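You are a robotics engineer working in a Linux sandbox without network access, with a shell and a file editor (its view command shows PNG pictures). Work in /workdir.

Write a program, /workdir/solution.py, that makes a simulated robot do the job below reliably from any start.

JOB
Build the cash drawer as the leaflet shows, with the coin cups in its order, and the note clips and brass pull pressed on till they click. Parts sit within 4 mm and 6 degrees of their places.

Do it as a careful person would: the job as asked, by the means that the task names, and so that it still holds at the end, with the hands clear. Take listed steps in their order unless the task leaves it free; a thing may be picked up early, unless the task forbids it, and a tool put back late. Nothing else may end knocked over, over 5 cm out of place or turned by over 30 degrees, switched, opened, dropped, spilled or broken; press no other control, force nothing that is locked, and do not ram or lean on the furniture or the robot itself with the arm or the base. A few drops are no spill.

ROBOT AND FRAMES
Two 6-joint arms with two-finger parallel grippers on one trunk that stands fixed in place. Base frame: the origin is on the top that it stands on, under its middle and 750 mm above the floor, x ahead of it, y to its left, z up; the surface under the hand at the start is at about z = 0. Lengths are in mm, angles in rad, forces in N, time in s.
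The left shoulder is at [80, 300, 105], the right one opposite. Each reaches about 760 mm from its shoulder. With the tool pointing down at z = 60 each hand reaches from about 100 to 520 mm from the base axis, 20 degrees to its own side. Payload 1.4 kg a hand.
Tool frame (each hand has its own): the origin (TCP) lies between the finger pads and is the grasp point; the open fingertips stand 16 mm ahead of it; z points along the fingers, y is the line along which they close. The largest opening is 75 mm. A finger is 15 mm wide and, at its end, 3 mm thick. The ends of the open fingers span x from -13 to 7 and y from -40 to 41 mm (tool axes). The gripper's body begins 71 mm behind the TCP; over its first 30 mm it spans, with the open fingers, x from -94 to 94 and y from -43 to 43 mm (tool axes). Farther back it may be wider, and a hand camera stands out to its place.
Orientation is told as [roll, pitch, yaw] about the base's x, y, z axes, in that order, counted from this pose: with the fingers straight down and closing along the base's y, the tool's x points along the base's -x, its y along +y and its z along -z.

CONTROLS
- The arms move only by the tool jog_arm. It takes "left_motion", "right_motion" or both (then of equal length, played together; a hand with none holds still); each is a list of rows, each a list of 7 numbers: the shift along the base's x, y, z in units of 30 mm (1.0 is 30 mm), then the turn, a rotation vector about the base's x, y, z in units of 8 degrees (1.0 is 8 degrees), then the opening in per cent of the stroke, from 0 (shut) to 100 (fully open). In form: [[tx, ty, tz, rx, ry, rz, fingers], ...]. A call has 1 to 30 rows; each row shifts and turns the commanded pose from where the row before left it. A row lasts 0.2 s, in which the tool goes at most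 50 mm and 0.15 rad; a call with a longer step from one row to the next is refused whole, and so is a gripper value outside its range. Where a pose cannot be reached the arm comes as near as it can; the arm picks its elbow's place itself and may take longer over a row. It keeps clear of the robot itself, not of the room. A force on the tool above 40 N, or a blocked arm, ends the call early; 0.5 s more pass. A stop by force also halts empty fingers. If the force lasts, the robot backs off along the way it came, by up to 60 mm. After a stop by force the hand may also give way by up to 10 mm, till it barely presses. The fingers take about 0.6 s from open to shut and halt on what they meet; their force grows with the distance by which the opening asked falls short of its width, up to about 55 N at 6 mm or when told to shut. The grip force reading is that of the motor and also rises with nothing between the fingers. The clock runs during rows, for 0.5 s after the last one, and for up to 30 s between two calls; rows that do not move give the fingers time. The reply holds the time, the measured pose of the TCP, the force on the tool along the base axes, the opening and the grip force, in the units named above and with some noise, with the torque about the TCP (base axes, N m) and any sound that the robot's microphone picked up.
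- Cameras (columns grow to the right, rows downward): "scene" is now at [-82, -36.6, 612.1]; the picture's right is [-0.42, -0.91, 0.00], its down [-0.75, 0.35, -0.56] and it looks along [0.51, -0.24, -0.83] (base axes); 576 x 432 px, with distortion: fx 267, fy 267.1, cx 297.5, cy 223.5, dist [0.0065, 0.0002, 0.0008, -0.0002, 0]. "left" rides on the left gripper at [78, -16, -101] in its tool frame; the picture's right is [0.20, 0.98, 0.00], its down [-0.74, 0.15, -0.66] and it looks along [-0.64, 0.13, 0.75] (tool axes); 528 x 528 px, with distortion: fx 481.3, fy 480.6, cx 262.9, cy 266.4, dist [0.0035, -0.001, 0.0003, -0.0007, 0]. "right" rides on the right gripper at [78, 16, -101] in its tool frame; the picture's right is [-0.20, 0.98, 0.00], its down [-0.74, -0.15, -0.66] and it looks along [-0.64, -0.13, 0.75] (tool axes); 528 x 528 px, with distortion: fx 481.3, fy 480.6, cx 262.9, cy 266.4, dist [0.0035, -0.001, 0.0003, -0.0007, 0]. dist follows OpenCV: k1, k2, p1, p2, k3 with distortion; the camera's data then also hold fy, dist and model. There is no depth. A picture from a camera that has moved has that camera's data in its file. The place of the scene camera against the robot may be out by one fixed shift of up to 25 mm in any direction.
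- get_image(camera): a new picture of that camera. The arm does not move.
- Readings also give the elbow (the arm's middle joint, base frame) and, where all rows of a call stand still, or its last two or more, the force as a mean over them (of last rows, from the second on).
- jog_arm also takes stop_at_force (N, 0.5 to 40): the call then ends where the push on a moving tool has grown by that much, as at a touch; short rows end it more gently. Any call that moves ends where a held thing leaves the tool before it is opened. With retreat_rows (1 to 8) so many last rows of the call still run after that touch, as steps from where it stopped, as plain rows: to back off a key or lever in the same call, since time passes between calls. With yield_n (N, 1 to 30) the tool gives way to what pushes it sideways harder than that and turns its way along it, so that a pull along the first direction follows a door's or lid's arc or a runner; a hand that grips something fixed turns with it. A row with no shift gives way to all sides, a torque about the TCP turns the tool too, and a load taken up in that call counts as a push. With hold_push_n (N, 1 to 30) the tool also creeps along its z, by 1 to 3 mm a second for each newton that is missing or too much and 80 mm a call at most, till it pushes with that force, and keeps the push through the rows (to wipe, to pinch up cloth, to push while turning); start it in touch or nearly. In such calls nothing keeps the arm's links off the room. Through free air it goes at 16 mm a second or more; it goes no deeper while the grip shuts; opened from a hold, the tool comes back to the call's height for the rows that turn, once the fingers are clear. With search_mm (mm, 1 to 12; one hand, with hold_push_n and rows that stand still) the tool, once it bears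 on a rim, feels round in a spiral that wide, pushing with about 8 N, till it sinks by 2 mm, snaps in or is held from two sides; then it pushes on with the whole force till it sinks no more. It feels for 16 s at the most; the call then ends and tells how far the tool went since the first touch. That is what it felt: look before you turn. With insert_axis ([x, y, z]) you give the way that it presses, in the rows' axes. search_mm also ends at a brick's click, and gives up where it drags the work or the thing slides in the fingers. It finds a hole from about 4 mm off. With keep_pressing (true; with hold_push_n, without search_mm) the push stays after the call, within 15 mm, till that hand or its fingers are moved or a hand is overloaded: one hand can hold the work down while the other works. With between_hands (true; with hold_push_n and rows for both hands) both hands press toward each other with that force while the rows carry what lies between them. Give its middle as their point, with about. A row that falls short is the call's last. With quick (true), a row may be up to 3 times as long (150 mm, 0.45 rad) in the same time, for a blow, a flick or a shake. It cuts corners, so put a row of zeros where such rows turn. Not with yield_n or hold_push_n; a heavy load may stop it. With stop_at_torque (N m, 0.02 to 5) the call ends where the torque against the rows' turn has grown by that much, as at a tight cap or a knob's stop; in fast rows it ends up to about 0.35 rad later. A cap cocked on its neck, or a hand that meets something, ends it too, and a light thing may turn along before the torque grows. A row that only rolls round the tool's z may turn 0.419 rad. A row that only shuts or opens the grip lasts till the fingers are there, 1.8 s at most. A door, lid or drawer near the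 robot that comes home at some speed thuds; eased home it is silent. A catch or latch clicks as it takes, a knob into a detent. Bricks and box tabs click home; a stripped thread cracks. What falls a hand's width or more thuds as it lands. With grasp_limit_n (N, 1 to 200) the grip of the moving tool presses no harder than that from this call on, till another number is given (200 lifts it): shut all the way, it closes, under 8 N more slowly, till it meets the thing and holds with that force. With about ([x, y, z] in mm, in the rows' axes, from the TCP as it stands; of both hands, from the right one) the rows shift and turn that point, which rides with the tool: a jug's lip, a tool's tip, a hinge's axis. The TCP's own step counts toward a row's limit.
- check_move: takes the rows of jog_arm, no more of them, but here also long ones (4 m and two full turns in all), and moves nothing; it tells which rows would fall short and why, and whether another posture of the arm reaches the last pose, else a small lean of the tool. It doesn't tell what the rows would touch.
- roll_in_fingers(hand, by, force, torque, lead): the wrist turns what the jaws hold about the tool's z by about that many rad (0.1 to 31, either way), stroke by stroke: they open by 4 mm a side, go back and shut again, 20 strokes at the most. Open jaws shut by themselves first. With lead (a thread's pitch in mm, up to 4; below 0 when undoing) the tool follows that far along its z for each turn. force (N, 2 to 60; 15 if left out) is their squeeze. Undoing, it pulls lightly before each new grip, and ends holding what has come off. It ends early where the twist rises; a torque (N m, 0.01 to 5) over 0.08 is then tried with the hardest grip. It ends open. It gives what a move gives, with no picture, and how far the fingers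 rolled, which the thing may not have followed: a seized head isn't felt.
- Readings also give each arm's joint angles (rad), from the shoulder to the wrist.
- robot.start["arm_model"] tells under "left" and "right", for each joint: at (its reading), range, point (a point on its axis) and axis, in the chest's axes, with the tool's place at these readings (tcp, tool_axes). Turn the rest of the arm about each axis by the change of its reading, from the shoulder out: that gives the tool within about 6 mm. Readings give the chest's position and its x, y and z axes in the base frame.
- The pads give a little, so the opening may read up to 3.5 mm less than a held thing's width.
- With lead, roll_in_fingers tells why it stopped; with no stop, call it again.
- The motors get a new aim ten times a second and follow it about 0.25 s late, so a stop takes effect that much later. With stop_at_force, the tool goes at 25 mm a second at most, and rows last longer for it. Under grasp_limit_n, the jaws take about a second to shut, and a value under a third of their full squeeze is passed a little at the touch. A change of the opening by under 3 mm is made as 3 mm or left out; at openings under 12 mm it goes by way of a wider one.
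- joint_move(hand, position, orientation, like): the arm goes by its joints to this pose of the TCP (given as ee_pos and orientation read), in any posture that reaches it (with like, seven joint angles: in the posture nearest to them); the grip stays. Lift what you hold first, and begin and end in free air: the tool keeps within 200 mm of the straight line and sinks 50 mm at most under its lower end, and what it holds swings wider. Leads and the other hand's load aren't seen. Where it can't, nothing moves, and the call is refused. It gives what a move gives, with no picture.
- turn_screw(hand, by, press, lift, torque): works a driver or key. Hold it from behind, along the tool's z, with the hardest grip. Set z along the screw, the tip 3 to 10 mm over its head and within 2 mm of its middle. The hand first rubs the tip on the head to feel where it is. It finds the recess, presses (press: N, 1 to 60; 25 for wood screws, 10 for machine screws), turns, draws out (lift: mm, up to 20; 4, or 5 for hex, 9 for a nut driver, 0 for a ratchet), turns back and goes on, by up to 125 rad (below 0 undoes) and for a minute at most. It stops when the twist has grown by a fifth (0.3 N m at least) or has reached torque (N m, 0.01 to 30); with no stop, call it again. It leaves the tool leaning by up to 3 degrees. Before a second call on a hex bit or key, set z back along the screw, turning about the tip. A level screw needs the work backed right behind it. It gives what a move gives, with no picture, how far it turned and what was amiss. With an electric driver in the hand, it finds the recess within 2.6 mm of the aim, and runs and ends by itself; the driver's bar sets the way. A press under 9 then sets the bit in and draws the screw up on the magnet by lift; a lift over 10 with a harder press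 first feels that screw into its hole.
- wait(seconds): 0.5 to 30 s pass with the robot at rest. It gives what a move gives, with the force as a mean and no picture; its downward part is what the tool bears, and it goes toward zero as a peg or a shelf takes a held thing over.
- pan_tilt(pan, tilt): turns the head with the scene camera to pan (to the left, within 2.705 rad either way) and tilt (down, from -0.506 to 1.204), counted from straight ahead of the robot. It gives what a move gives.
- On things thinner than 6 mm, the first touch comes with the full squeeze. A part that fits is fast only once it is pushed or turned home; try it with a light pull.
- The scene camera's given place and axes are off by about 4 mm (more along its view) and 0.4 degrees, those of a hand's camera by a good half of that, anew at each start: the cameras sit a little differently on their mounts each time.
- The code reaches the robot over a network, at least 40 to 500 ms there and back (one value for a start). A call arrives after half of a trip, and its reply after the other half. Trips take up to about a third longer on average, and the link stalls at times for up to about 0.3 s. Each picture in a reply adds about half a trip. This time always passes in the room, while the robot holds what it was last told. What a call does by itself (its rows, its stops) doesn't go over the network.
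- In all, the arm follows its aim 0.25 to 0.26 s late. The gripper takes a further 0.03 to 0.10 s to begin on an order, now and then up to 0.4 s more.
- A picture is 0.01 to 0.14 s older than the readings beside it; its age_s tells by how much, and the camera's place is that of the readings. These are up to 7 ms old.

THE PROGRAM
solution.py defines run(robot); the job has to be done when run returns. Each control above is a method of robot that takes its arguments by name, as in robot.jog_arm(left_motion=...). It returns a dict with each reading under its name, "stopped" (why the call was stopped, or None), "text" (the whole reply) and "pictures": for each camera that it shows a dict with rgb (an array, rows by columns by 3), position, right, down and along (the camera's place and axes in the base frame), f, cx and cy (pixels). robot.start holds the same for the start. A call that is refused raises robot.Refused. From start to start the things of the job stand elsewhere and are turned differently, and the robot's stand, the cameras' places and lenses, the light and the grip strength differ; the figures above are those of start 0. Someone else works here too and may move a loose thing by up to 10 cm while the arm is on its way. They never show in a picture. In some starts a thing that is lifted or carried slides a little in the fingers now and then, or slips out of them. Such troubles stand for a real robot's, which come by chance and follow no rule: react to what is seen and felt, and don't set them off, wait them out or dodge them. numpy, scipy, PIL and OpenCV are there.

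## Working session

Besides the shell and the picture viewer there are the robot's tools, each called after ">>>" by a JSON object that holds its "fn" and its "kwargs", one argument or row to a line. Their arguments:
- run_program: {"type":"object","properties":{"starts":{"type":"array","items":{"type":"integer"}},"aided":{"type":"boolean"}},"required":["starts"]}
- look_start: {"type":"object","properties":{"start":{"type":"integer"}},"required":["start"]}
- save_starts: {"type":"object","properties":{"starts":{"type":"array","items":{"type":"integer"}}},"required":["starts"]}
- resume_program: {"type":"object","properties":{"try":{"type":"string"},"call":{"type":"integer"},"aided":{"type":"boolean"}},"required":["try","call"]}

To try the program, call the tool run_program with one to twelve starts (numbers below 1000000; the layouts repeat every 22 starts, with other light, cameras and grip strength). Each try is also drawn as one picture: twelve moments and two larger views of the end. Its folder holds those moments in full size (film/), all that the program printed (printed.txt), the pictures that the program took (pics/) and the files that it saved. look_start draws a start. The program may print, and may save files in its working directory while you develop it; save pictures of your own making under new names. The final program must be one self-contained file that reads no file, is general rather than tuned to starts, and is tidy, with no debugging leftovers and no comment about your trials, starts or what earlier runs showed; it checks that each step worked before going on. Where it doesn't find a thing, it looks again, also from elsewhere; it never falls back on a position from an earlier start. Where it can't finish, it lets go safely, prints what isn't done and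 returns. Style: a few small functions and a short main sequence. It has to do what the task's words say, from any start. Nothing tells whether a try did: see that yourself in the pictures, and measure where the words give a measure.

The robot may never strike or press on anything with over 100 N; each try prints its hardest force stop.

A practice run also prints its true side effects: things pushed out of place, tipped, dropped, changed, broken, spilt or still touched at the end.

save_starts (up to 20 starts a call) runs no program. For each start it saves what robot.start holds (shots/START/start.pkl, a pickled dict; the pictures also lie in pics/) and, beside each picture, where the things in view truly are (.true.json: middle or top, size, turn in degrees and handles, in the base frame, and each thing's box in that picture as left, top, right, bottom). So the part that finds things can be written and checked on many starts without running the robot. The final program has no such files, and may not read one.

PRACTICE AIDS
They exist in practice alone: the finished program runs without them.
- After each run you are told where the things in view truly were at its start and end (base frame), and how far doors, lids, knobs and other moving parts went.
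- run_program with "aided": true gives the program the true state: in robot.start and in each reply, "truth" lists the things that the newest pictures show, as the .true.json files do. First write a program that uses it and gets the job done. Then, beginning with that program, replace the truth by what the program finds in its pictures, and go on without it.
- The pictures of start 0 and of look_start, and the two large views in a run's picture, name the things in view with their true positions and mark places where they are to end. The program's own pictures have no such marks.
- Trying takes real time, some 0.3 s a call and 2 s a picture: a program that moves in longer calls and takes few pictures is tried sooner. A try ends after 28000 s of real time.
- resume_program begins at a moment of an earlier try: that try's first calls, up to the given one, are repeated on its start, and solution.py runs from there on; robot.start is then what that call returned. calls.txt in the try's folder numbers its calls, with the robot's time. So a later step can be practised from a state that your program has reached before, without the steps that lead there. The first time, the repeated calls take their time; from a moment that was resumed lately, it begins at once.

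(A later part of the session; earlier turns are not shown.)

View /workdir/tmp/a.png

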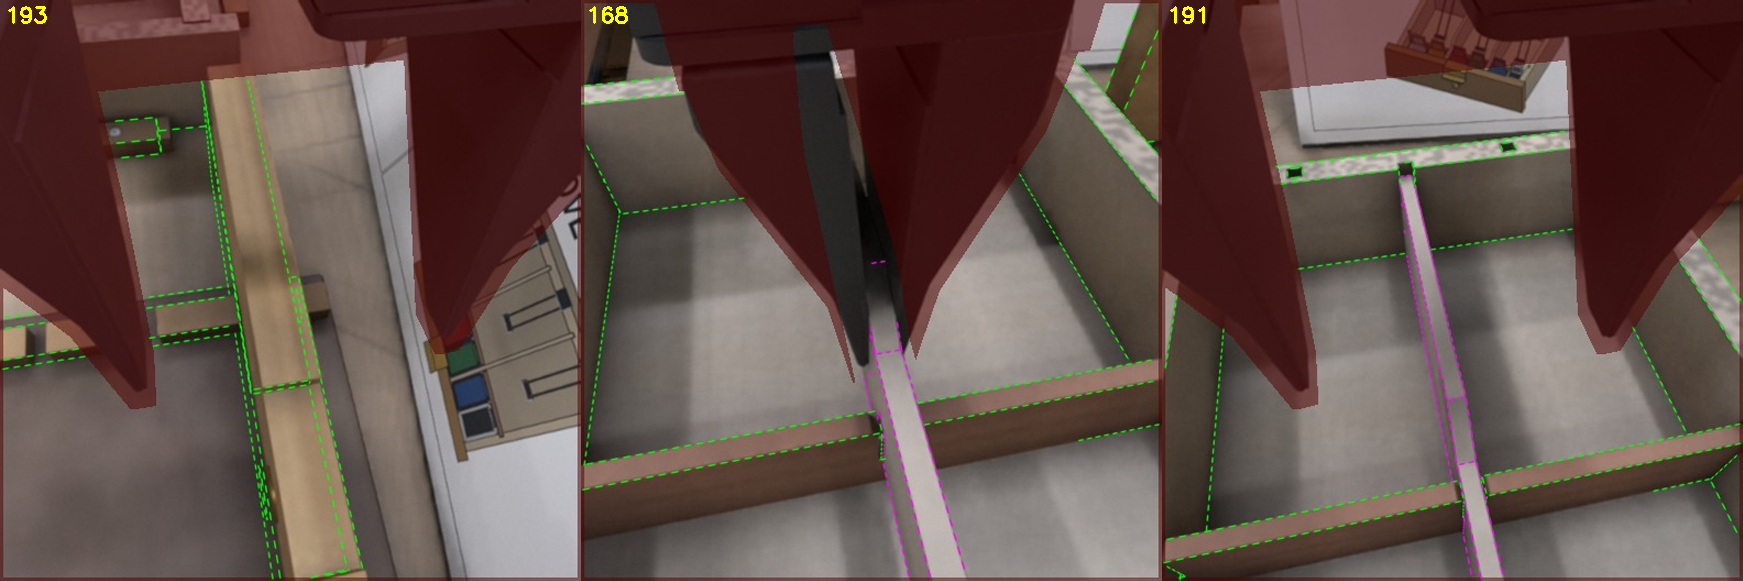

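>>> {"fn": "resume_program", "kwargs": {
  "try": "runs/015_start0",
  "call": 99
}}

```text
start 0: the program ran to its end; ended at 349 s after 20 calls; force stops 0; side effects: till div0 is still touched; picture: runs/016_start0/film.png
truly, at the start (base frame, mm): notched cross rail middle [346.0, -560.0, 23.0], turned -90.0 degrees; drawer divider middle [270.0, -560.0, 29.0], turned -90.0 degrees; drawer divider middle [308.0, -560.0, 29.0], turned -90.0 degrees; grooved back board middle [388.0, -560.0, 32.0], turned -90.0 degrees; oak drawer front middle [440.0, -560.0, 41.0], turned -90.0 degrees; coin cup middle [95.0, 53.0, 27.0], turned -154.0 degrees; coin cup middle [310.0, 141.0, 27.0], turned -92.0 degrees; coin cup middle [320.0, 43.0, 27.0], turned 139.0 degrees; coin cup middle [194.0, -11.0, 27.0], turned -81.0 degrees; coin cup middle [121.0, -109.0, 27.0], turned -78.0 degrees; coin cup middle [190.0, 93.0, 27.0], turned 108.0 degrees; note clip middle [426.0, 150.0, 34.0], turned -90.0 degrees; note clip middle [426.0, 100.0, 34.0], turned -90.0 degrees; note clip middle [426.0, 50.0, 34.0], turned -90.0 degrees; brass edge pull middle [455.0, -21.0, 9.0], turned 37.0 degrees; yellow plug middle [331.0, 280.0, 7.0], turned -90.0 degrees
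truly, at the end (base frame, mm): notched cross rail middle [296.0, -216.0, 25.0], turned -90.0 degrees; drawer divider middle [333.0, -170.0, 31.0], turned 0.0 degrees; drawer divider middle [308.0, -560.0, 29.0], turned -90.0 degrees; grooved back board middle [431.0, -216.0, 34.0], turned -90.0 degrees; oak drawer front middle [440.0, -560.0, 41.0], turned -90.0 degrees; coin cup middle [95.0, 53.0, 27.0], turned -154.0 degrees; coin cup middle [310.0, 141.0, 27.0], turned -92.0 degrees; coin cup middle [320.0, 43.0, 27.0], turned 139.0 degrees; coin cup middle [194.0, -11.0, 27.0], turned -81.0 degrees; coin cup middle [121.0, -109.0, 27.0], turned -78.0 degrees; coin cup middle [190.0, 93.0, 27.0], turned 108.0 degrees; note clip middle [426.0, 150.0, 34.0], turned -90.0 degrees; note clip middle [426.0, 100.0, 34.0], turned -90.0 degrees; note clip middle [426.0, 50.0, 34.0], turned -90.0 degrees; brass edge pull middle [455.0, -21.0, 9.0], turned 37.0 degrees; cash drawer case middle [339.0, -215.0, 30.0], turned -90.0 degrees
start (-2.6 0.2 16.4 | 0.07 0.09 0.07) [0.8 0.4 6.2]
after 17.4s (-2.5 0.9 15.3 | 0.56 1.03 0.31) [-3.7 -4.4  6.9]
reset (-3.0 0.6 16.5 | 0.74 1.10 0.31) [0.  0.1 1.4]
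start (0.6 1.1 16.9 | 0.20 -0.01 -0.34) [ 1.2 -0.4  2.5]
after 18.6s (0.5 1.7 0.1 | 0.76 -0.26 -0.18) [ 3.1 -0.7 10.8]
reset (0.2 1.3 0.7 | 0.89 -0.14 -0.19) [1.3 0.3 1.2]
start (-0.2 0.6 14.4 | 0.09 0.01 -0.19) [-0.2 -1.3  1.8]
after 18.6s (-0.9 1.3 -0.2 | 0.95 -0.24 0.02) [-3.2 -3.5  7. ]
reset (-0.7 0.9 1.1 | 1.07 -0.23 -0.10) [0.2 0.4 1.2]
start (0.8 0.1 12.7 | -0.01 0.26 0.13) [-0.2  0.5  2.5]
after 18.5s (1.2 -0.4 -0.7 | 0.60 0.75 0.16) [-3.9 -2.1  7.3]
reset (0.8 -0.1 0.6 | 0.83 0.87 0.15) [0.7 0.7 1.9]
  fit 119 cam 0.5mm 0.27deg 0.3s case 0.56/5, back bo 0.66/29, cross r 0.82/75
  fit 119 cam 0.0mm 0.00deg 0.1s divider 0.76/53 d0.5/1.4
   in hand (-15.8 -0.1 7.6 | 179.70 3.14 -179.84) off (0.8 -0.8 0.7 | 0.42 -0.46 -0.22)
```

```bash
cd /workdir && ls && wc -l src/*.py && cat src/a_geometry.py src/b_parts.py
```

```text
__pycache__
ba.py
build.py
dev.py
ex.py
fake.py
from.txt
geo.py
kin.py
lag.py
lg.sh
mont.py
old
ov.py
pics
runs
rv.py
shots
sol.py
solution.py
src
start0
t1.py
t2.py
t3.py
t4.py
tmp
vis.py
x1.py
x2.py
x3.py
x4.py
x5.py
  128 src/a_geometry.py
   99 src/b_parts.py
  275 src/c_arm.py
  247 src/d_vision.py
  172 src/e_world.py
  212 src/g_steps.py
 1133 total
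"""Builds the cash drawer of the leaflet with two arms.

Every thing is a solid model whose edges are matched to the camera pictures. One Kalman filter
holds the places of all things, the cameras and the errors of the arms. Lengths are in mm.
"""
import itertools
from functools import lru_cache
from types import SimpleNamespace

import cv2
import numpy as np
from scipy.spatial import ConvexHull, cKDTree
from scipy.spatial.transform import Rotation


class Trouble(Exception):
    """A step did not work."""


# ---------------------------------------------------------------- poses and solids

def pose(x=0, y=0, z=0, roll=0, pitch=0, yaw=0):
    """A 4x4 pose from a place and angles in degrees."""
    T = np.eye(4)
    T[:3, :3] = Rotation.from_euler('xyz', [roll, pitch, yaw], degrees=True).as_matrix()
    T[:3, 3] = x, y, z
    return T


def from_twist(twist):
    """Poses from shifts and rotation vectors."""
    twist = np.array(twist, float)
    T = np.broadcast_to(np.eye(4), twist.shape[:-1] + (4, 4)).copy()
    T[..., :3, :3] = Rotation.from_rotvec(twist[..., 3:]).as_matrix()
    T[..., :3, 3] = twist[..., :3]
    return T


def to_twist(T):
    return np.r_[T[:3, 3], Rotation.from_matrix(T[:3, :3]).as_rotvec()]


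def inv(T):
    return np.linalg.inv(T)


def apply(T, points):
    return np.asarray(points, float) @ np.swapaxes(T[..., :3, :3], -1, -2) + T[..., None, :3, 3]


def skew(v):
    return np.cross(np.eye(3), v)


def adjoint(T):
    R = T[:3, :3]
    return np.block([[R, skew(T[:3, 3]) @ R], [np.zeros((3, 3)), R]])


def norm(v):
    return np.linalg.norm(v, axis=-1)


def box(x0, x1, y0, y1, z0, z1):
    return np.array(list(itertools.product((x0, x1), (y0, y1), (z0, z1))), float)


def rod(a, b, radius, sides=8):
    a, b = np.array(a, float), np.array(b, float)
    u, v = np.linalg.svd([b - a])[2][1:]
    turn = np.arange(sides)[:, None] * 2 * np.pi / sides
    ring = radius * (u * np.cos(turn) + v * np.sin(turn))
    return np.r_[a + ring, b + ring]


def mirrored(*solids):
    return [np.array(solid) * [1, side, 1] for solid in solids for side in (1, -1)]


class Shape:
    """A union of convex solids, with flat marks drawn on it."""

    def __init__(self, solids, marks=()):
        self.solids = [np.array(corners, float) for corners in solids]
        self.planes, edges = [], []
        for corners in self.solids:
            planes = ConvexHull(corners).equations
            planes = planes[np.unique(planes.round(3) + 0.0, axis=0, return_index=True)[1]]
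            on = (np.abs(corners @ planes[:, :3].T + planes[:, 3]) < 0.02).astype(int)
            self.planes.append(planes)
            edges += list(corners[np.argwhere(np.triu(on @ on.T, 1) >= 2)])
        self.solid_edges = len(edges)
        for mark in marks:
            edges += list(np.stack([mark, np.roll(mark, 1, axis=0)], axis=1))
        self.edges = np.array(edges, float)
        self.corners = np.vstack(self.solids)
        self.middle = (self.corners.min(0) + self.corners.max(0)) / 2
        self.radius = norm(self.corners - self.middle).max()
        self.skins = {}

    def edge_pieces(self, step):
        """Middles and half-lengths of pieces of the edges, and the edge that each is on."""
        start, run = self.edges[:, 0], self.edges[:, 1] - self.edges[:, 0]
        count = np.maximum(1, np.round(norm(run) / step)).astype(int)
        edge = np.repeat(np.arange(len(count)), count)
        share = (np.concatenate([np.arange(n) for n in count]) + 0.5) / count[edge]
        return start[edge] + run[edge] * share[:, None], (run / count[:, None])[edge] / 2, edge

    def gap(self, points, far=30.0):
        """Distance of points from the shape, negative inside it and at most `far`."""
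        gaps = np.full(points.shape[:-1], far)
        near = (np.abs(points - self.middle) < np.ptp(self.corners, axis=0) / 2 + far).all(-1)
        if near.any():
            gaps[near] = np.min([(planes[:, :3] @ points[near].T + planes[:, 3:]).max(0) for planes in self.planes], 0)
        return np.minimum(gaps, far)

    def skin(self, step):
        """Points all over the surface, about a step apart."""
        if step not in self.skins:
            points = [self.corners]
            for corners in self.solids:
                for a, b, c in corners[ConvexHull(corners).simplices]:
                    n = int(max(norm([a - b, b - c, c - a])) / step * 1.5) + 1
                    i, j = np.nonzero(np.add.outer(np.arange(n + 1), np.arange(n + 1)) <= n)
                    points.append(a + np.outer(i / n, b - a) + np.outer(j / n, c - a))
            points = np.vstack(points)
            self.skins[step] = points[np.unique(np.floor(points / step), axis=0, return_index=True)[1]]
        return self.skins[step]


# ---------------------------------------------------------------- the things of the job
# In each thing's own frame x points to the drawer's back, y to its left and z up.

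def case_shape():
    def tail(z, x, neck, wide):
        return [[-103.5, 141 + s * neck, z] for s in (1, -1)] + [[x, 141 + s * wide, z] for s in (1, -1)]
    return Shape([box(-103.5, 111.5, -140, 140, 0, 8)] + mirrored(
        box(-103.5, 111.5, 140, 147, 0, 60), box(-103.5, -45.8, 135, 140, 8, 60),
        box(-39.2, 86.65, 135, 140, 8, 60), box(99.35, 111.5, 135, 140, 8, 60),
        tail(0, -111.5, 4, 6) + tail(56, -111.5, 4, 6), tail(56, -111.5, 4, 6) + tail(60, -108.4, 2.4, 4.4)))


def back_shape():
    holes = [box(-3.15, 3.15, y - 3.15, y + 3.15, 26, 26)[[0, 2, 6, 4]] for y in (-92, 0, 92)]
    return Shape([box(-2.1, 6, -139, 139, -26, 26), box(-6, -2.1, -42.7, 42.7, -26, 26)]
                 + mirrored(box(-6, -2.1, 49.3, 139, -26, 26)), holes)


def rail_shape():
    return Shape([box(-3, 3, -139, 139, -17, -0.5), box(-3, 3, -42.5, 42.5, -0.5, 17)]
                 + mirrored(box(-3, 3, 49.5, 139, -0.5, 17)))


def divider_shape():
    crest = [[x, y, z] for x, z in ((-28, 11), (96.5, 11), (96.5, 23), (-12, 23)) for y in (-3, 3)]
    return Shape([box(-96.5, -39.55, -3, 3, -23, -5.7), box(-32.45, 96.5, -3, 3, -23, -5.7),
                  box(-96.5, 96.5, -3, 3, -5.7, 11), crest])


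def front_shape():
    sockets = [box(9, 9, y - 4.5, y + 4.5, -35, 19)[[0, 1, 3, 2]] for y in (-141, 141)]
    keyhole = rod([-9, 0, 0], [-10, 0, 0], 9, 12)[:12]
    return Shape([box(-9, 9, -158, 158, -35, 30)] + mirrored(box(-9, 9, 25.7, 158, 30, 35)), sockets + [keyhole])


def cup_shape():
    def ring(a, b, cut, z):
        half = np.array([[a, b - cut, z], [a - cut, b, z], [cut - a, b, z], [-a, b - cut, z]])
        return np.r_[half, half * [-1, -1, 1]]
    rings = [ring(28, 21, 3, 30), ring(26, 19, 2, 30), ring(26.7, 19, 3, 0), ring(24.7, 17, 2, 0)]
    walls = [np.vstack([r[[i - 1, i]] for r in rings]) for i in range(8)]
    return Shape(walls + [box(25, 28, -14.2, 14.2, 30, 54)])


def clip_shape():
    return Shape([box(-7, 7, -12.7, 12.7, 0, 16), box(-2.8, 2.8, -2.8, 2.8, -10, 0),
                  rod([-81, -12.8, -48], [-81, 12.8, -48], 4, 12)]
                 + mirrored(rod([-7, 9, 6.6], [-21, 9, 6.6], 1, 4), rod([-21, 9, 6.6], [-81, 9, -48], 1, 4)))


def pull_shape():
    return Shape([box(-11.6, 11.6, -25, 25, 0, 2.2), box(9.2, 11.6, -25, 25, -16.3, 0),
                  box(-11.6, -9.2, -25, 25, -14.1, 0), box(-24, -9.2, -25, 25, -16.3, -14.1)])


@lru_cache(maxsize=None)
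def finger_shape(opening, grow=0.0):
    def section(z, x0, x1, inner, outer):
        return [[x, opening / 2 + y, z] for x in (x0 - grow, x1 + grow) for y in (inner - grow / 4, outer + grow)]
    cuts = [section(15.5 + grow, -5, 5.6, 0, 2.6), section(-14.5, -26, 6, 0, 7.2),
            section(-51, -55, 6.3, 2, 21.5), section(-70, -68, 6.3, 2, 24)]
    slider = box(-68, 10, -opening / 2 - 25, opening / 2 + 25, -80, -65)
    return Shape(mirrored(*(a + b for a, b in zip(cuts, cuts[1:]))) + [slider])


def grasps(place, width, tilts, shifts=(0,), cost=0.0):
    """Grasps that close along the y of `place` and come down its z, tilted about y and shifted along x."""
    return [SimpleNamespace(pose=place @ pose(shift, pitch=tilt) @ pose(yaw=flip) @ TOOL_DOWN, width=width,
                            cost=cost + (tilt / 25) ** 2 + (shift / 25) ** 2)
            for tilt in tilts for shift in shifts for flip in (0, 180)]


def kind(shape, weight=0.0, holds=(), rests=(), entry=0.0, bias=0.0, clicks=False):
    """`entry` is the height over its place at which a part first meets the drawer, `bias` where along x it best does."""
    return SimpleNamespace(shape=shape, weight=weight, grasps=holds, rests=rests, entry=entry, bias=bias, clicks=clicks)


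TOOL_DOWN = pose(pitch=180)
LEANS = range(-24, 25, 8)
JIG = kind(Shape([box(112.8, 127.8, -69.5, 69.5, 0, 11.5), box(-119.5, -104.5, -69.5, 69.5, 0, 5.4)]
                 + mirrored(box(-68.3, 68.3, 148.1, 163.1, 0, 11.5))))
CASE = kind(case_shape())
RACK = kind(Shape([box(-109, 109, -95, 95, 0, 6)] + mirrored(box(-105, 105, 71, 85, 6, 16))))
HOLDER = kind(Shape([box(-7, 7, -70, 70, 0, 51), box(-58, -42, -134.5, -79.5, 0, 30)]))
BACK = kind(back_shape(), 1.1, grasps(pose(z=12, yaw=90), 12, LEANS, (-20, 0, 20)), [pose(z=26)], 52)
RAIL = kind(rail_shape(), 0.35, grasps(pose(z=6, yaw=90), 6, LEANS, (-20, 0, 20)), [pose(z=17)], 52)
DIVIDER = kind(divider_shape(), 0.3, grasps(pose(-16, z=10), 6, LEANS, (0, 8)), [pose(z=23)], 52)
FRONT = kind(front_shape(), 2.7, grasps(pose(z=16, yaw=90), 18, LEANS, (-15, 0, 15)), [pose(z=35)], 54, -0.7)
CUP = kind(cup_shape(), 0.15, grasps(pose(26.5, z=52, yaw=90), 3, LEANS), [pose()], 68)
CLIP = kind(clip_shape(), 0.15, grasps(pose(z=19), 25.4, range(-40, 33, 8)), [pose(z=10.2, pitch=26.9)], 10, clicks=True)
PULL = kind(pull_shape(), 0.4, grasps(pose(z=5, yaw=90), 23.2, LEANS), [pose(z=16.3)], 21.3, clicks=True)

HAND = Shape([box(-94, 94, -43, 43, -101, -71), box(-94, 110, -50, 50, -190, -101)])
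MAST = Shape([rod([0, 0, 0], [0, 0, 25], 55), rod([0, 0, 0], [-135, 0, 560], 30)])
SURROUNDINGS = Shape([box(180, 600, 20, 1200, 0, 95), box(260, 600, 20, 1200, 0, 190), box(120, 155, 390, 1200, 0, 44),
                      box(70, 155, 390, 1200, 0, 18),
                      np.r_[box(190, 300, -400, 20, 0, 0), box(280, 300, -400, 20, 320, 320)]])
```

```bash
cd /workdir && cat src/c_arm.py src/d_vision.py
```

```text
# ---------------------------------------------------------------- the filter

class Filter:
    """Kalman filter over small corrections to all poses and calibrations."""

    SIZE = 186

    def __init__(self):
        self.x, self.cov, self.used = np.zeros(self.SIZE), np.zeros((self.SIZE, self.SIZE)), 0

    def add(self, sigma):
        slots = slice(self.used, self.used + len(sigma))
        self.used = slots.stop
        self.reset(slots, np.diag(np.square(sigma)))
        return slots

    def reset(self, slots, cov):
        self.x[slots] = self.cov[slots] = self.cov[:, slots] = 0
        self.cov[slots, slots] = cov

    def fade(self, slots, keep, sigma):
        """Lets a passing error forget its past."""
        self.x[slots] *= keep
        self.cov[slots] *= keep
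        self.cov[:, slots] *= keep
        self.cov[slots, slots] += np.eye(slots.stop - slots.start) * sigma ** 2 * (1 - keep ** 2)


def spread(sigma, about=np.eye(4)):
    """Covariance of a pose from doubts (mm, degrees) along the axes of a frame that rides on it."""
    A = adjoint(about) * np.r_[sigma[:3], np.radians(sigma[3:])]
    return A @ A.T


class Node:
    """An estimated pose, in the world or on a parent."""

    def __init__(self, kalman):
        self.kalman, self.slots = kalman, kalman.add(np.zeros(6))
        self.base, self.parent = np.eye(4), None

    def put(self, local, cov, parent=None):
        self.base, self.parent = local, parent
        self.kalman.reset(self.slots, cov)
        return self

    def doubt(self, cov):
        self.kalman.cov[self.slots, self.slots] += cov

    @property
    def local(self):
        return self.base @ from_twist(self.kalman.x[self.slots])

    @property
    def pose(self):
        return self.parent.pose @ self.local if self.parent else self.local

    def jacobian(self):
        J = adjoint(inv(self.local)) @ self.parent.jacobian() if self.parent else np.zeros((6, Filter.SIZE))
        J[:, self.slots] += np.eye(6)
        return J


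# ---------------------------------------------------------------- the arms

JOINTS = [0, 1, 3, 4, 5, 6]
STIFFNESS = np.array([80, 80, 80, 10, 10, 10]) * 1000.0
PLAY = 0.0025
ORIGIN = SimpleNamespace(pose=np.eye(4))


def picture_pose(picture):
    u, _, v = np.linalg.svd(np.array([picture[key] for key in ('right', 'down', 'along')], float).T)
    T = pose(*picture['position'])
    T[:3, :3] = u @ v
    return T


class Arm:
    """Kinematics, calibration and motion of one arm. `q` is read, `command` is what was asked."""

    def __init__(self, robot, side, kalman):
        self.robot, self.side, self.kalman = robot, side, kalman
        model, chest = robot.start['arm_model'][side], np.array(robot.start['chest position'])
        self.home, self.limits, axes, points = (np.array(model[key])[JOINTS] for key in ('at', 'range', 'axis', 'point'))
        self.limits[2, 0] = 0.45  # a straighter elbow loses control of the reach
        self.axes, self.points = axes / norm(axes)[:, None], points + chest
        self.screws = np.zeros((6, 4, 4))
        for screw, axis, point in zip(self.screws, self.axes, self.points):
            screw[:3] = np.c_[skew(axis), np.cross(point, axis)]
        self.tool = pose(*(model['tcp'] + chest))
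        self.tool[:3, :3] = Rotation.from_matrix(np.transpose(model['tool_axes'])).as_matrix()
        self.usual = np.array([0, 0.3, 1.5, 1.25, 1.57, 0])
        self.shift, self.offset, self.scale, self.play = (kalman.add(np.zeros(n)) for n in (3, 6, 6, 6))
        self.forget()
        self.lags, self.sense = np.array([[0] * 6, [4, 14, 11, 11, 11, 10], [-5, -20, -16, -11, -11, -11]]) / 1000, np.zeros(6, int)
        self.q, self.load, self.other = self.home, None, None
        self.read(robot.start)
        self.command, self.grip = self.q, self.width / 0.75
        self.mount = inv(self.forward(self.q, raw=True)) @ picture_pose(robot.start['pictures'][side])
        self.camera = Node(kalman).put(self.mount, spread([1.5, 1.5, 2, 0.25, 0.25, 0.25]), self)

    def forget(self):
        """Starts the calibration afresh: the joints may be out by degrees, yet the tool by millimetres only."""
        link = np.eye(21)
        link[:3, 3:9] = -self.rates(self.usual, raw=True)[1][:3]
        link *= [7, 7, 6, 0.02, 0.02, 0.03, 0.06, 0.05, 0.05, 0.004, 0.012, 0.008, 0.008, 0.004, 0.004] + [PLAY] * 6
        self.kalman.reset(slice(self.shift.start, self.play.stop), link @ link.T)

    def chain(self, q, raw=False):
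        """Tool poses, joint axes and points on them; with the calibration unless raw."""
        x = self.kalman.x * (not raw)
        turn = q + x[self.offset] + x[self.play] + x[self.scale] * (q - self.usual) - self.home
        T, axes, points = pose(*x[self.shift]), [], []
        for j, screw in enumerate(self.screws):
            angle = turn[..., j, None, None]
            T = T @ (np.eye(4) + np.sin(angle) * screw + (1 - np.cos(angle)) * (screw @ screw))
            axes.append(T[..., :3, :3] @ self.axes[j])
            points.append(T[..., :3, :3] @ self.points[j] + T[..., :3, 3])
        return T @ self.tool, np.stack(axes, -2), np.stack(points, -2)

    def forward(self, q, raw=False):
        return self.chain(q, raw)[0]

    def rates(self, q, raw=False):
        """Tool poses, and the tool's speed and spin for each joint."""
        T, axes, points = self.chain(q, raw)
        return T, np.concatenate([np.cross(axes, T[..., None, :3, 3] - points), axes], -1).swapaxes(-1, -2)

    @property
    def pose(self):
        return self.forward(self.q)

    def jacobian(self):
        T, rates = self.rates(self.q)
        J = np.zeros((6, Filter.SIZE))
        J[:3, self.shift] = np.eye(3)
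        J[:, self.offset] = J[:, self.play] = rates
        J[:, self.scale] = rates * (self.q - self.usual)
        return np.kron(np.eye(2), T[:3, :3].T) @ J

    def first_guess(self, T):
        q = np.broadcast_to(self.usual, T.shape[:-2] + (6,)).copy()
        wrist = T[..., :3, 3] - 165 * T[..., :3, 2] - self.points[0]
        q[..., 0] = np.arctan2(wrist[..., 1], wrist[..., 0]) * self.axes[0, 2]
        R = inv(self.forward(q)) @ T
        twist = np.arctan2(R[..., 1, 0] - R[..., 0, 1], R[..., 0, 0] + R[..., 1, 1])
        q[..., 5] = twist * (self.axes[5] @ self.tool[:3, 2])
        return q

    def solve(self, T, q=None, margin=0.025, lever=200, raw=False):
        """Joint angles nearest to tool poses, and the miss in mm; a radian counts as `lever` mm."""
        q = self.first_guess(T) if q is None else np.broadcast_to(q, T.shape[:-2] + (6,))
        low, high = self.limits[:, 0] + margin, self.limits[:, 1] - margin
        for _ in range(16):
            now, J = self.rates(q, raw)
            turn = np.cross(now[..., :3, :3], T[..., :3, :3], axis=-2).sum(-1) / 2
            error = np.concatenate([T[..., :3, 3] - now[..., :3, 3], turn * lever], -1)[..., None]
            J[..., 3:, :] *= lever
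            free = np.ones(q.shape, bool)
            for _ in range(2):
                A = (J * free[..., None, :]).swapaxes(-1, -2)
                step = np.linalg.solve(A @ A.swapaxes(-1, -2) + np.eye(6) * lever ** 2 / 400, A @ error)[..., 0]
                free &= ~((q >= high) & (step > 0) | (q <= low) & (step < 0))
            q = np.clip(q + step / np.maximum(1, np.abs(step).max(-1, keepdims=True) / 0.45), low, high)
            if np.abs(step).max() < 1e-4:
                break
        miss = self.forward(q, raw) - T
        return q, np.sqrt((miss[..., :3, 3] ** 2).sum(-1) + (miss[..., :3, :3] ** 2).sum((-1, -2)) * lever ** 2 / 2)

    def read(self, reply):
        told = pose(*reply[self.side + '_ee_pos'], *np.degrees(reply[self.side + '_orientation'])) @ TOOL_DOWN
        q = self.solve(told, np.array(reply[self.side + '_joint angles'])[JOINTS], margin=-0.2, raw=True)[0]
        self.kalman.fade(self.play, np.exp(-np.abs(q - self.q).sum() / 1.2), PLAY)
        self.q, self.width = q, reply[self.side + '_grip_width']
        self.force = np.array(reply[self.side + '_wrist_force'])

    def send(self, commands, **options):
        """Plays joint commands as rows and returns the replies' text."""
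        text = ''
        for first in range(0, len(commands), 30):
            batch = np.clip(commands[first:first + 30], *self.limits.T)
            T = self.forward(np.vstack([self.command, batch]), raw=True)
            turns = Rotation.from_matrix(T[1:, :3, :3] @ T[:-1, :3, :3].swapaxes(1, 2)).as_rotvec(degrees=True)
            rows = np.c_[np.diff(T[:, :3, 3], axis=0) / 30, turns / 8, np.full(len(batch), self.grip)]
            reply = self.robot.jog_arm(**{self.side + '_motion': rows.tolist()}, **options)
            self.read(reply)
            self.other.read(reply)
            self.command, text = batch[-1], text + reply['text']
            if reply['stopped']:
                self.command = self.q
                raise Trouble(f'the {self.side} arm was stopped: {reply["stopped"]}')
        return text

    def follow(self, way, speed=40, force=np.zeros(3), still=1, free=False):
        """Moves through joint angles, at most `speed` mm a row, leading each joint by its lag.

        A move that is `free` of all touch has to arrive, and teaches the lags.
        """
        way = np.vstack([self.q, way])
        way = way[np.r_[True, norm(np.diff(way, axis=0))[:-1] > 0.002, True]]
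        way = np.delete(way, -2, 0) if len(way) > 2 and norm(way[-1] - way[-2]) < 0.002 else way
        T = self.forward(way)
        steps = np.diff(way, axis=0)
        rows = np.maximum(norm(np.diff(T[:, :3, 3], axis=0)) / speed, norm(steps) / min(0.1, speed / 300))
        clock = np.r_[0, np.cumsum(rows + 1e-9)]
        count = int(clock[-1]) + 2
        share = np.arange(1, count + 1) / count
        ease = min(1.0, 2.5 / count) / (2 * np.pi)
        times = (share - ease * np.sin(2 * np.pi * share)) * clock[-1]
        path = np.array([np.interp(times, clock, angles) for angles in way.T]).T
        commands, force = [], force + [0, 0, self.load.kind.weight if self.load else 0]
        for q, step in zip(path, steps[np.clip(np.searchsorted(clock, times) - 1, 0, len(steps) - 1)]):
            self.sense = np.sign(step).astype(int) * (np.ptp(way, axis=0) > 0.002)
            commands.append(q + self.lag(self.sense) + self.rates(q)[1][:3].T @ force / STIFFNESS)
        text = self.send(self.evened(commands + commands[-1:] * still))
        if free:
            miss = way[-1] - self.q
            if np.abs(miss).max() > 0.08:
                raise Trouble(f'the {self.side} arm was held back')
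            self.lags[self.sense, range(6)] += 0.2 * np.clip(miss, -0.012, 0.012) * (steps[-3:].sum(0) * self.sense > 0.005)
        return text

    def lag(self, sense):
        """How far each joint trails its command when it turns this way."""
        return self.lags[sense, range(6)]

    def evened(self, commands):
        """Splits steps that are too long for a row."""
        out = [self.command]
        for q in commands:
            shift = norm(np.diff(self.forward(np.array([out[-1], q]), raw=True)[:, :3, 3], axis=0))[0]
            turn = norm(self.rates(q, raw=True)[1][3:] @ (q - out[-1]))
            out += list(np.linspace(out[-1], q, int(max(shift / 45, turn / 0.135)) + 2)[1:])
        return np.array(out[1:])

    def line(self, T, speed=20, **options):
        """Moves the tool straight to a pose, or as near as the joints allow."""
        start = self.pose
        shift, turn = T[:3, 3] - start[:3, 3], to_twist(inv(start) @ T)[3:]
        share = np.linspace(0, 1, int(max(norm(shift) / 12, norm(turn) / 0.1)) + 2)[1:, None]
        poses = start @ from_twist(share * np.r_[0, 0, 0, turn])
        poses[:, :3, 3] += share * shift
        return self.follow(self.solve(poses, self.q, margin=0.012, lever=100)[0], speed, **options)

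    def settle(self, T, within=1.5, tries=3):
        """Nudges the joints till the tool reads as at the pose."""
        goal = self.solve(T, self.q, margin=0.012, lever=100)[0]
        for _ in range(tries):
            error = np.clip(goal - self.q, -0.04, 0.04)
            if norm(self.rates(self.q)[1] @ error * [1, 1, 0.6, 100, 100, 100]) < within:
                return
            sense = np.sign(error).astype(int) * (np.abs(error) > 0.002)
            lead = np.where(sense == self.sense, np.clip(self.command - self.q, -0.04, 0.04), self.lag(sense))
            command = np.where(sense, self.q + 0.8 * error + lead, self.command)
            self.sense = np.where(sense, sense, self.sense)
            self.send(self.evened([(self.command + command) / 2, command]))

    def open(self, width):
        """Sets the opening in mm and waits for the fingers."""
        self.grip = float(np.clip(width / 0.75, 0, 100))
        self.send([self.command] * 3)

    def links(self, q):
        """Shoulder, elbow, the forearm's end and the wrist."""
        return self.chain(q)[2][..., 1:5, :]

    def solids(self):
        """The arm as it stands, as (node, shape) pairs."""
        joints = self.links(self.q)
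        rods = [rod(a - (b - a) * 30 / norm(b - a), b + (b - a) * 30 / norm(b - a), 45) for a, b in zip(joints, joints[1:])]
        foot = rod(self.points[0] * [1, 1, 0], self.points[0] + [0, 0, 80], 55)
        return [(ORIGIN, Shape(rods + [foot])), (self, HAND), (self, finger_shape(round(self.width), 1.5))]


# ---------------------------------------------------------------- pictures

DIRECTIONS = 12
LOG_COLOUR = np.array([[0.33, 0.33, 0.33], [1, 0, -1], [0.7, -1.4, 0.7]], np.float32)


class Outline(SimpleNamespace):
    """Pieces of visible edges: points and runs in the camera's frame, pixels, normals, weights."""


class View:
    """An undistorted picture. `scene` lists what is in it, as (node, shape) pairs."""

    def __init__(self, picture, camera, scene):
        self.camera, self.scene, self.maps = camera, scene, {}
        self.focal = np.array([picture['f'], picture.get('fy', picture['f'])])
        self.centre = np.array([picture['cx'], picture['cy']])
        self.size = np.array(picture['rgb'].shape[1::-1])
        K = np.c_[np.r_[np.diag(self.focal), [[0, 0]]], np.r_[self.centre, 1]]
        grid = cv2.initUndistortRectifyMap(K, np.array(picture.get('dist', np.zeros(5))), None, K, self.size, cv2.CV_32FC1)
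        self.rgb = cv2.remap(picture['rgb'], *grid, cv2.INTER_CUBIC, borderMode=cv2.BORDER_REPLICATE)
        self.colour = np.log(self.rgb.astype(np.float32) + 20) @ LOG_COLOUR.T
        self.open = np.ones(self.size[::-1], np.uint8)

    def pixels(self, points):
        return points[..., :2] / np.maximum(points[..., 2:], 5) * self.focal + self.centre

    def project(self, points):
        return self.pixels(apply(inv(self.camera.pose), points))

    def rays(self, pixels):
        return np.c_[(pixels - self.centre) / self.focal, np.ones(len(pixels))]

    def on_level(self, pixels, z):
        """Where the rays of pixels meet a height."""
        T = self.camera.pose
        rays = self.rays(pixels) @ T[:3, :3].T
        return T[:3, 3] + rays * (z - T[2, 3]) / np.minimum(rays[:, 2:], -1e-3)

    def lookup(self, image, pixels):
        """Values of an image at pixels, zero outside it."""
        u, v = np.moveaxis(np.rint(pixels).astype(int), -1, 0)
        inside = (u >= 0) & (v >= 0) & (u < self.size[0]) & (v < self.size[1])
        return image[v * inside, u * inside] * inside

    def paint(self, image, shape, T, value):
        for corners in shape.solids:
            points = apply(inv(self.camera.pose) @ T, corners)
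            ahead, behind = points[points[:, 2] > 20][:, None], points[points[:, 2] <= 20]
            cuts = ahead + (behind - ahead) * (ahead[..., 2:] - 20) / (ahead[..., 2:] - behind[:, 2:])
            if len(ahead):
                pixels = self.pixels(np.r_[ahead[:, 0], cuts.reshape(-1, 3)])
                cv2.fillConvexPoly(image, cv2.convexHull(np.rint(pixels).astype(np.int32)), value)
        return image

    def cast(self, placed, pixels):
        """Depth, normal and index of the nearest of (shape, pose) pairs under each pixel."""
        rays = self.rays(pixels)
        depth, normal, index = np.full(len(rays), 1e5), np.zeros((len(rays), 3)), np.full(len(rays), -1)
        for k, (shape, T) in enumerate(placed):
            for corners, planes in zip(shape.solids, shape.planes):
                points = apply(T, corners)
                if points[:, 2].max() < 5:
                    continue
                drawn = self.pixels(points)
                near = np.nonzero(((pixels >= drawn.min(0)) & (pixels <= drawn.max(0))).all(1) | (points[:, 2].min() < 5))[0]
                if not len(near):
                    continue
                normals = planes[:, :3] @ T[:3, :3].T
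                slope = rays[near] @ normals.T + 1e-12
                meet = (normals @ T[:3, 3] - planes[:, 3]) / slope
                entries = np.where(slope < 0, meet, -1e9)
                entry = entries.max(1)
                hit = (entry > 0) & (entry < np.where(slope < 0, 1e9, meet).min(1)) & (entry < depth[near])
                depth[near[hit]], normal[near[hit]], index[near[hit]] = entry[hit], normals[entries.argmax(1)[hit]], k
        return depth, normal, index

    def outline(self, bodies, piece=10, beyond=0):
        """The edges of bodies that should show; `beyond` widens the picture and sees through the robot."""
        to_camera = inv(self.camera.pose)
        scene = [(body, body.shape) for body in bodies]
        scene += [(node, shape) for node, shape in self.scene if node not in bodies and (not beyond or isinstance(node, Body))]
        placed = [(shape, to_camera @ node.pose) for node, shape in scene]
        columns = []
        for k, (shape, T) in enumerate(placed[:len(bodies)]):
            points, runs, edge = shape.edge_pieces(piece * np.median(norm(apply(T, shape.corners))) / self.focal[0])
            columns.append((points, apply(T, points), runs @ T[:3, :3].T, edge, np.full(len(edge), k), edge >= shape.solid_edges))
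        local, points, runs, edge, body, drawn = (np.concatenate(column) for column in zip(*columns))
        pixels = self.pixels(points)
        along = self.pixels(points + runs) - pixels
        keep = (points[:, 2] > 20) & (norm(along) > 0.8)
        keep &= ((pixels > 2 - beyond) & (pixels < self.size - 3 + beyond)).all(1) if beyond else self.lookup(self.open, pixels) > 0
        keep = np.nonzero(keep)[0]
        across = along[keep, ::-1] * [1, -1] / norm(along[keep])[:, None]
        probes = (pixels[keep] + np.array([0, -0.7, 0.7, -3, 3])[:, None, None] * across).reshape(-1, 2)
        depth, normal, index = self.cast(placed, probes)
        hits, normal = (self.rays(probes) * depth[:, None]).reshape(5, -1, 3), normal.reshape(5, -1, 3)
        index = index.reshape(5, -1)

        def differ(a, b):
            bent = ((normal[a] * normal[b]).sum(1) < 0.85) | (np.abs(((hits[a] - hits[b]) * normal[a]).sum(1)) > 1.2)
            return (index[a] != index[b]) | (index[a] >= 0) & bent
        shows = (hits[0, :, 2] > points[keep, 2] - 0.5) & (differ(1, 2) | drawn[keep]) & (index[1:3] == body[keep]).any(0)
        shows = np.nonzero(shows)[0]
        shows = shows[np.unique(np.c_[pixels[keep] / 2, np.abs(across[:, 0]) * 3][shows].round(), axis=0, return_index=True)[1]]
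        weight = np.minimum(1, norm(along[keep]) * 2 / piece) * np.where(differ(1, 3) | differ(2, 4), 0.3, 1)
        keep = keep[shows]
        return Outline(local=local[keep], points=points[keep], runs=runs[keep], pixels=pixels[keep], along=along[keep],
                       across=across[shows], weight=weight[shows], edge=edge[keep], body=body[keep])

    def edges_near(self, outline, reach):
        """Offsets and strengths of the four clearest picture edges across each piece."""
        steps = np.arange(-reach - 1.5, reach + 1.51, 0.5)
        grid = (outline.pixels[:, None, None] + steps[:, None, None] * outline.across[:, None, None]
                + np.linspace(-0.8, 0.8, 5)[:, None] * outline.along[:, None, None]).astype(np.float32)
        flat = grid.reshape(len(grid), -1, 2)
        colour = cv2.remap(self.colour, flat, None, cv2.INTER_LINEAR).reshape(*grid.shape[:3], 3).mean(2)
        usable = cv2.remap(self.open, flat, None, cv2.INTER_NEAREST).reshape(grid.shape[:3]).min(2)
        change = norm(colour[:, 4:] - colour[:, :-4]) * usable[:, 2:-2]
        a, b, c = change[:, :-2], change[:, 1:-1], change[:, 2:]
        strength = np.where((b > a) & (b >= c) & (a > 0) & (c > 0), b, 0)
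        offset = steps[3:-3] + 0.25 * (a - c) / np.minimum(a - 2 * b + c, -1e-9) * (strength > 0)
        best = np.argsort(-strength, axis=1)[:, :4]
        return np.take_along_axis(offset, best, 1), np.take_along_axis(strength, best, 1)

    def edge_maps(self, blur):
        """Edge strength by direction, spread over `blur` pixels and near zero on average."""
        if None not in self.maps:
            smooth = cv2.GaussianBlur(self.colour, (0, 0), 0.8)
            dx, dy = cv2.Sobel(smooth, -1, 1, 0, ksize=1), cv2.Sobel(smooth, -1, 0, 1, ksize=1)
            y, x = np.mgrid[-5:6, -5:6]
            maps = []
            for angle in np.arange(DIRECTIONS) * np.pi / DIRECTIONS:
                c, s = float(np.cos(angle)), float(np.sin(angle))
                kernel = np.exp(-((x * c + y * s) / 0.6) ** 2 / 2 - ((y * c - x * s) / 3) ** 2 / 2)
                maps.append(cv2.transform(cv2.filter2D(dx * c + dy * s, -1, kernel / kernel.sum()) ** 2, np.ones((1, 3))))
            maps = np.array(maps)
            self.maps[None] = maps / (maps + 0.005) * (maps / (maps.max(0) + 1e-9)) ** 3 * self.open
        if blur not in self.maps:
            usable, window, maps = self.open.astype(np.float32), (20 + 6 * blur,) * 2, []
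            for strength in self.maps[None]:
                strength = cv2.GaussianBlur(cv2.dilate(strength, np.ones((blur // 2 * 2 + 1,) * 2)), (0, 0), blur * 0.6)
                maps.append((strength - 0.7 * cv2.blur(strength * usable, window) / (cv2.blur(usable, window) + 1e-3)) * usable)
            self.maps[blur] = np.pad(maps, ((0, 0), (1, 1), (1, 1)))
        return self.maps[blur]

    def edge_score(self, outline, moves, blur):
        """How well an outline lies on picture edges after each of some moves in the camera's frame."""
        maps, count, scores = self.edge_maps(blur), len(outline.points), []
        ends = np.r_[outline.points, outline.points + outline.runs]
        ends = np.c_[ends, np.ones(2 * count)].T.astype(np.float32)
        lens = np.c_[np.r_[np.diag(self.focal), [[0, 0]]], np.r_[self.centre, 1], np.zeros(3)]
        for first in range(0, len(moves), 400):
            u, v, depth = ((lens @ moves[first:first + 400]).astype(np.float32) @ ends).swapaxes(0, 1)
            u, v = u / np.maximum(depth, 5), v / np.maximum(depth, 5)
            angle = np.arctan2(u[:, count:] - u[:, :count], v[:, :count] - v[:, count:])
            rows = np.clip(v[:, :count] + 1.5, 0, self.size[1] + 1).astype(int)
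            columns = np.clip(u[:, :count] + 1.5, 0, self.size[0] + 1).astype(int)
            scores.append(maps[np.rint(angle * (DIRECTIONS / np.pi)).astype(int) % DIRECTIONS, rows, columns] @ outline.weight)
        return np.concatenate(scores)

    def relative(self, body):
        """A body's pose in the camera's frame, and how its twist there depends on the filter's state."""
        T = inv(self.camera.pose) @ body.pose
        return T, adjoint(T) @ body.jacobian() - self.camera.jacobian()

    def slopes(self, outline):
        """Pixels across each piece for each part of a twist in the camera's frame."""
        scaled = outline.across * self.focal / outline.points[:, 2:]
        slope = np.c_[scaled, -(scaled * outline.points[:, :2]).sum(1) / outline.points[:, 2]]
        return np.c_[slope, np.cross(outline.points, slope)]


def anneal(score, size, blurs, first=3000, keep=40, children=25):
    """Maximises score(samples of a unit normal, blur), from coarse to fine."""
    random = np.random.default_rng(0)
    samples, step = np.r_[np.zeros((1, size)), random.normal(size=(first, size))], 0.35
    for blur in blurs:
        best = samples[np.argsort(-score(samples, blur))[:keep]]
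        jumps = random.normal(size=(keep, children, size)) * random.uniform(0.2, 1.3, (keep, children, 1)) * step
        samples, step = np.r_[best, (best[:, None] + jumps).reshape(-1, size)], step * 0.72
    return samples[score(samples, blurs[-1]).argmax()]


def coarse_state(view, bodies):
    """The filter state that best lays the bodies, taken as one, on the picture's edges."""
    kalman = view.camera.kalman
    outline = view.outline(bodies, piece=14, beyond=40)
    if len(outline.points) < 6:
        return kalman.x
    T, J = view.relative(bodies[np.bincount(outline.body, outline.weight).argmax()])
    cov, slopes = J @ kalman.cov @ J.T, view.slopes(outline)
    doubt = np.sqrt(np.percentile(((slopes @ cov) * slopes).sum(1), 75))
    if doubt < 2:
        return kalman.x
    pivot = pose(*outline.points.mean(0))
    J = adjoint(inv(pivot)) @ J
    root = np.linalg.cholesky(J @ kalman.cov @ J.T + np.eye(6) * 1e-10)

    def score(samples, blur):
        moves = pivot @ from_twist(samples @ root.T) @ inv(pivot)
        return view.edge_score(outline, moves, blur) - 0.25 * (samples ** 2).sum(1)
    best = anneal(score, 6, [blur for blur in (10, 10, 6, 6, 4, 4, 2, 2, 1, 1) if blur < doubt], int(min(4000, doubt * 200)))
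    return kalman.x + kalman.cov @ J.T @ np.linalg.solve(root.T, best)


def fit(view, bodies, least=0.4, roughness=0.2):
    """Corrects the filter by the edges of bodies. Returns each body's share of edges found and edges due.

    The correction is kept only if the share of all is at least `least`.
    """
    kalman = view.camera.kalman
    prior, support = kalman.x, {body: (0, 0) for body in bodies}
    kalman.x = coarse_state(view, bodies)
    for reach, gate in (6, 2.5), (4, 1.4), (3, 0.8):
        outline = view.outline(bodies)
        if outline.weight.sum() < 3:
            kalman.x = prior
            return support
        offsets, strengths = view.edges_near(outline, reach)
        strengths = strengths ** 2 / (strengths ** 2 + 0.06 ** 2) * np.sqrt(strengths / (strengths.max(1, keepdims=True) + 1e-9))
        shown, member = np.unique(outline.body, return_inverse=True)
        J = np.vstack([view.relative(bodies[k])[1] for k in shown])
        H = (np.eye(len(shown))[member][:, :, None] * view.slopes(outline)[:, None]).reshape(len(member), -1)
        _, edge, count = np.unique(outline.edge * 100 + member, return_inverse=True, return_counts=True)
        variance = gate ** 2 + np.minimum(count[edge], 8) * (roughness * view.focal[0] / outline.points[:, 2]) ** 2
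        cov, start, step = J @ kalman.cov @ J.T, J @ (kalman.x - prior), np.zeros(len(J))
        for width in np.linspace(1.5, 1, 6) * gate:
            odds = strengths * np.exp(-0.5 * ((offsets - (H @ step)[:, None]) / width) ** 2)
            found = odds.sum(1) / (odds.sum(1) + 0.15)
            weighted = H.T * found * outline.weight / variance
            gain = np.linalg.inv(np.eye(len(J)) + weighted @ H @ cov)
            pull = gain @ weighted @ ((odds * offsets).sum(1) / (odds.sum(1) + 1e-9) + H @ start)
            step = cov @ pull - start
        kalman.x = prior + kalman.cov @ J.T @ pull
    for k, body in enumerate(bodies):
        weight = outline.weight * (outline.body == k)
        support[body] = (weight @ found / max(weight.sum(), 1e-9), weight.sum())
    if np.average(found, weights=outline.weight) < least:
        kalman.x = prior
    else:
        link = kalman.cov @ J.T
        shrink = link @ gain @ weighted @ H @ link.T
        kalman.cov = kalman.cov - (shrink + shrink.T) / 2
    return support
```

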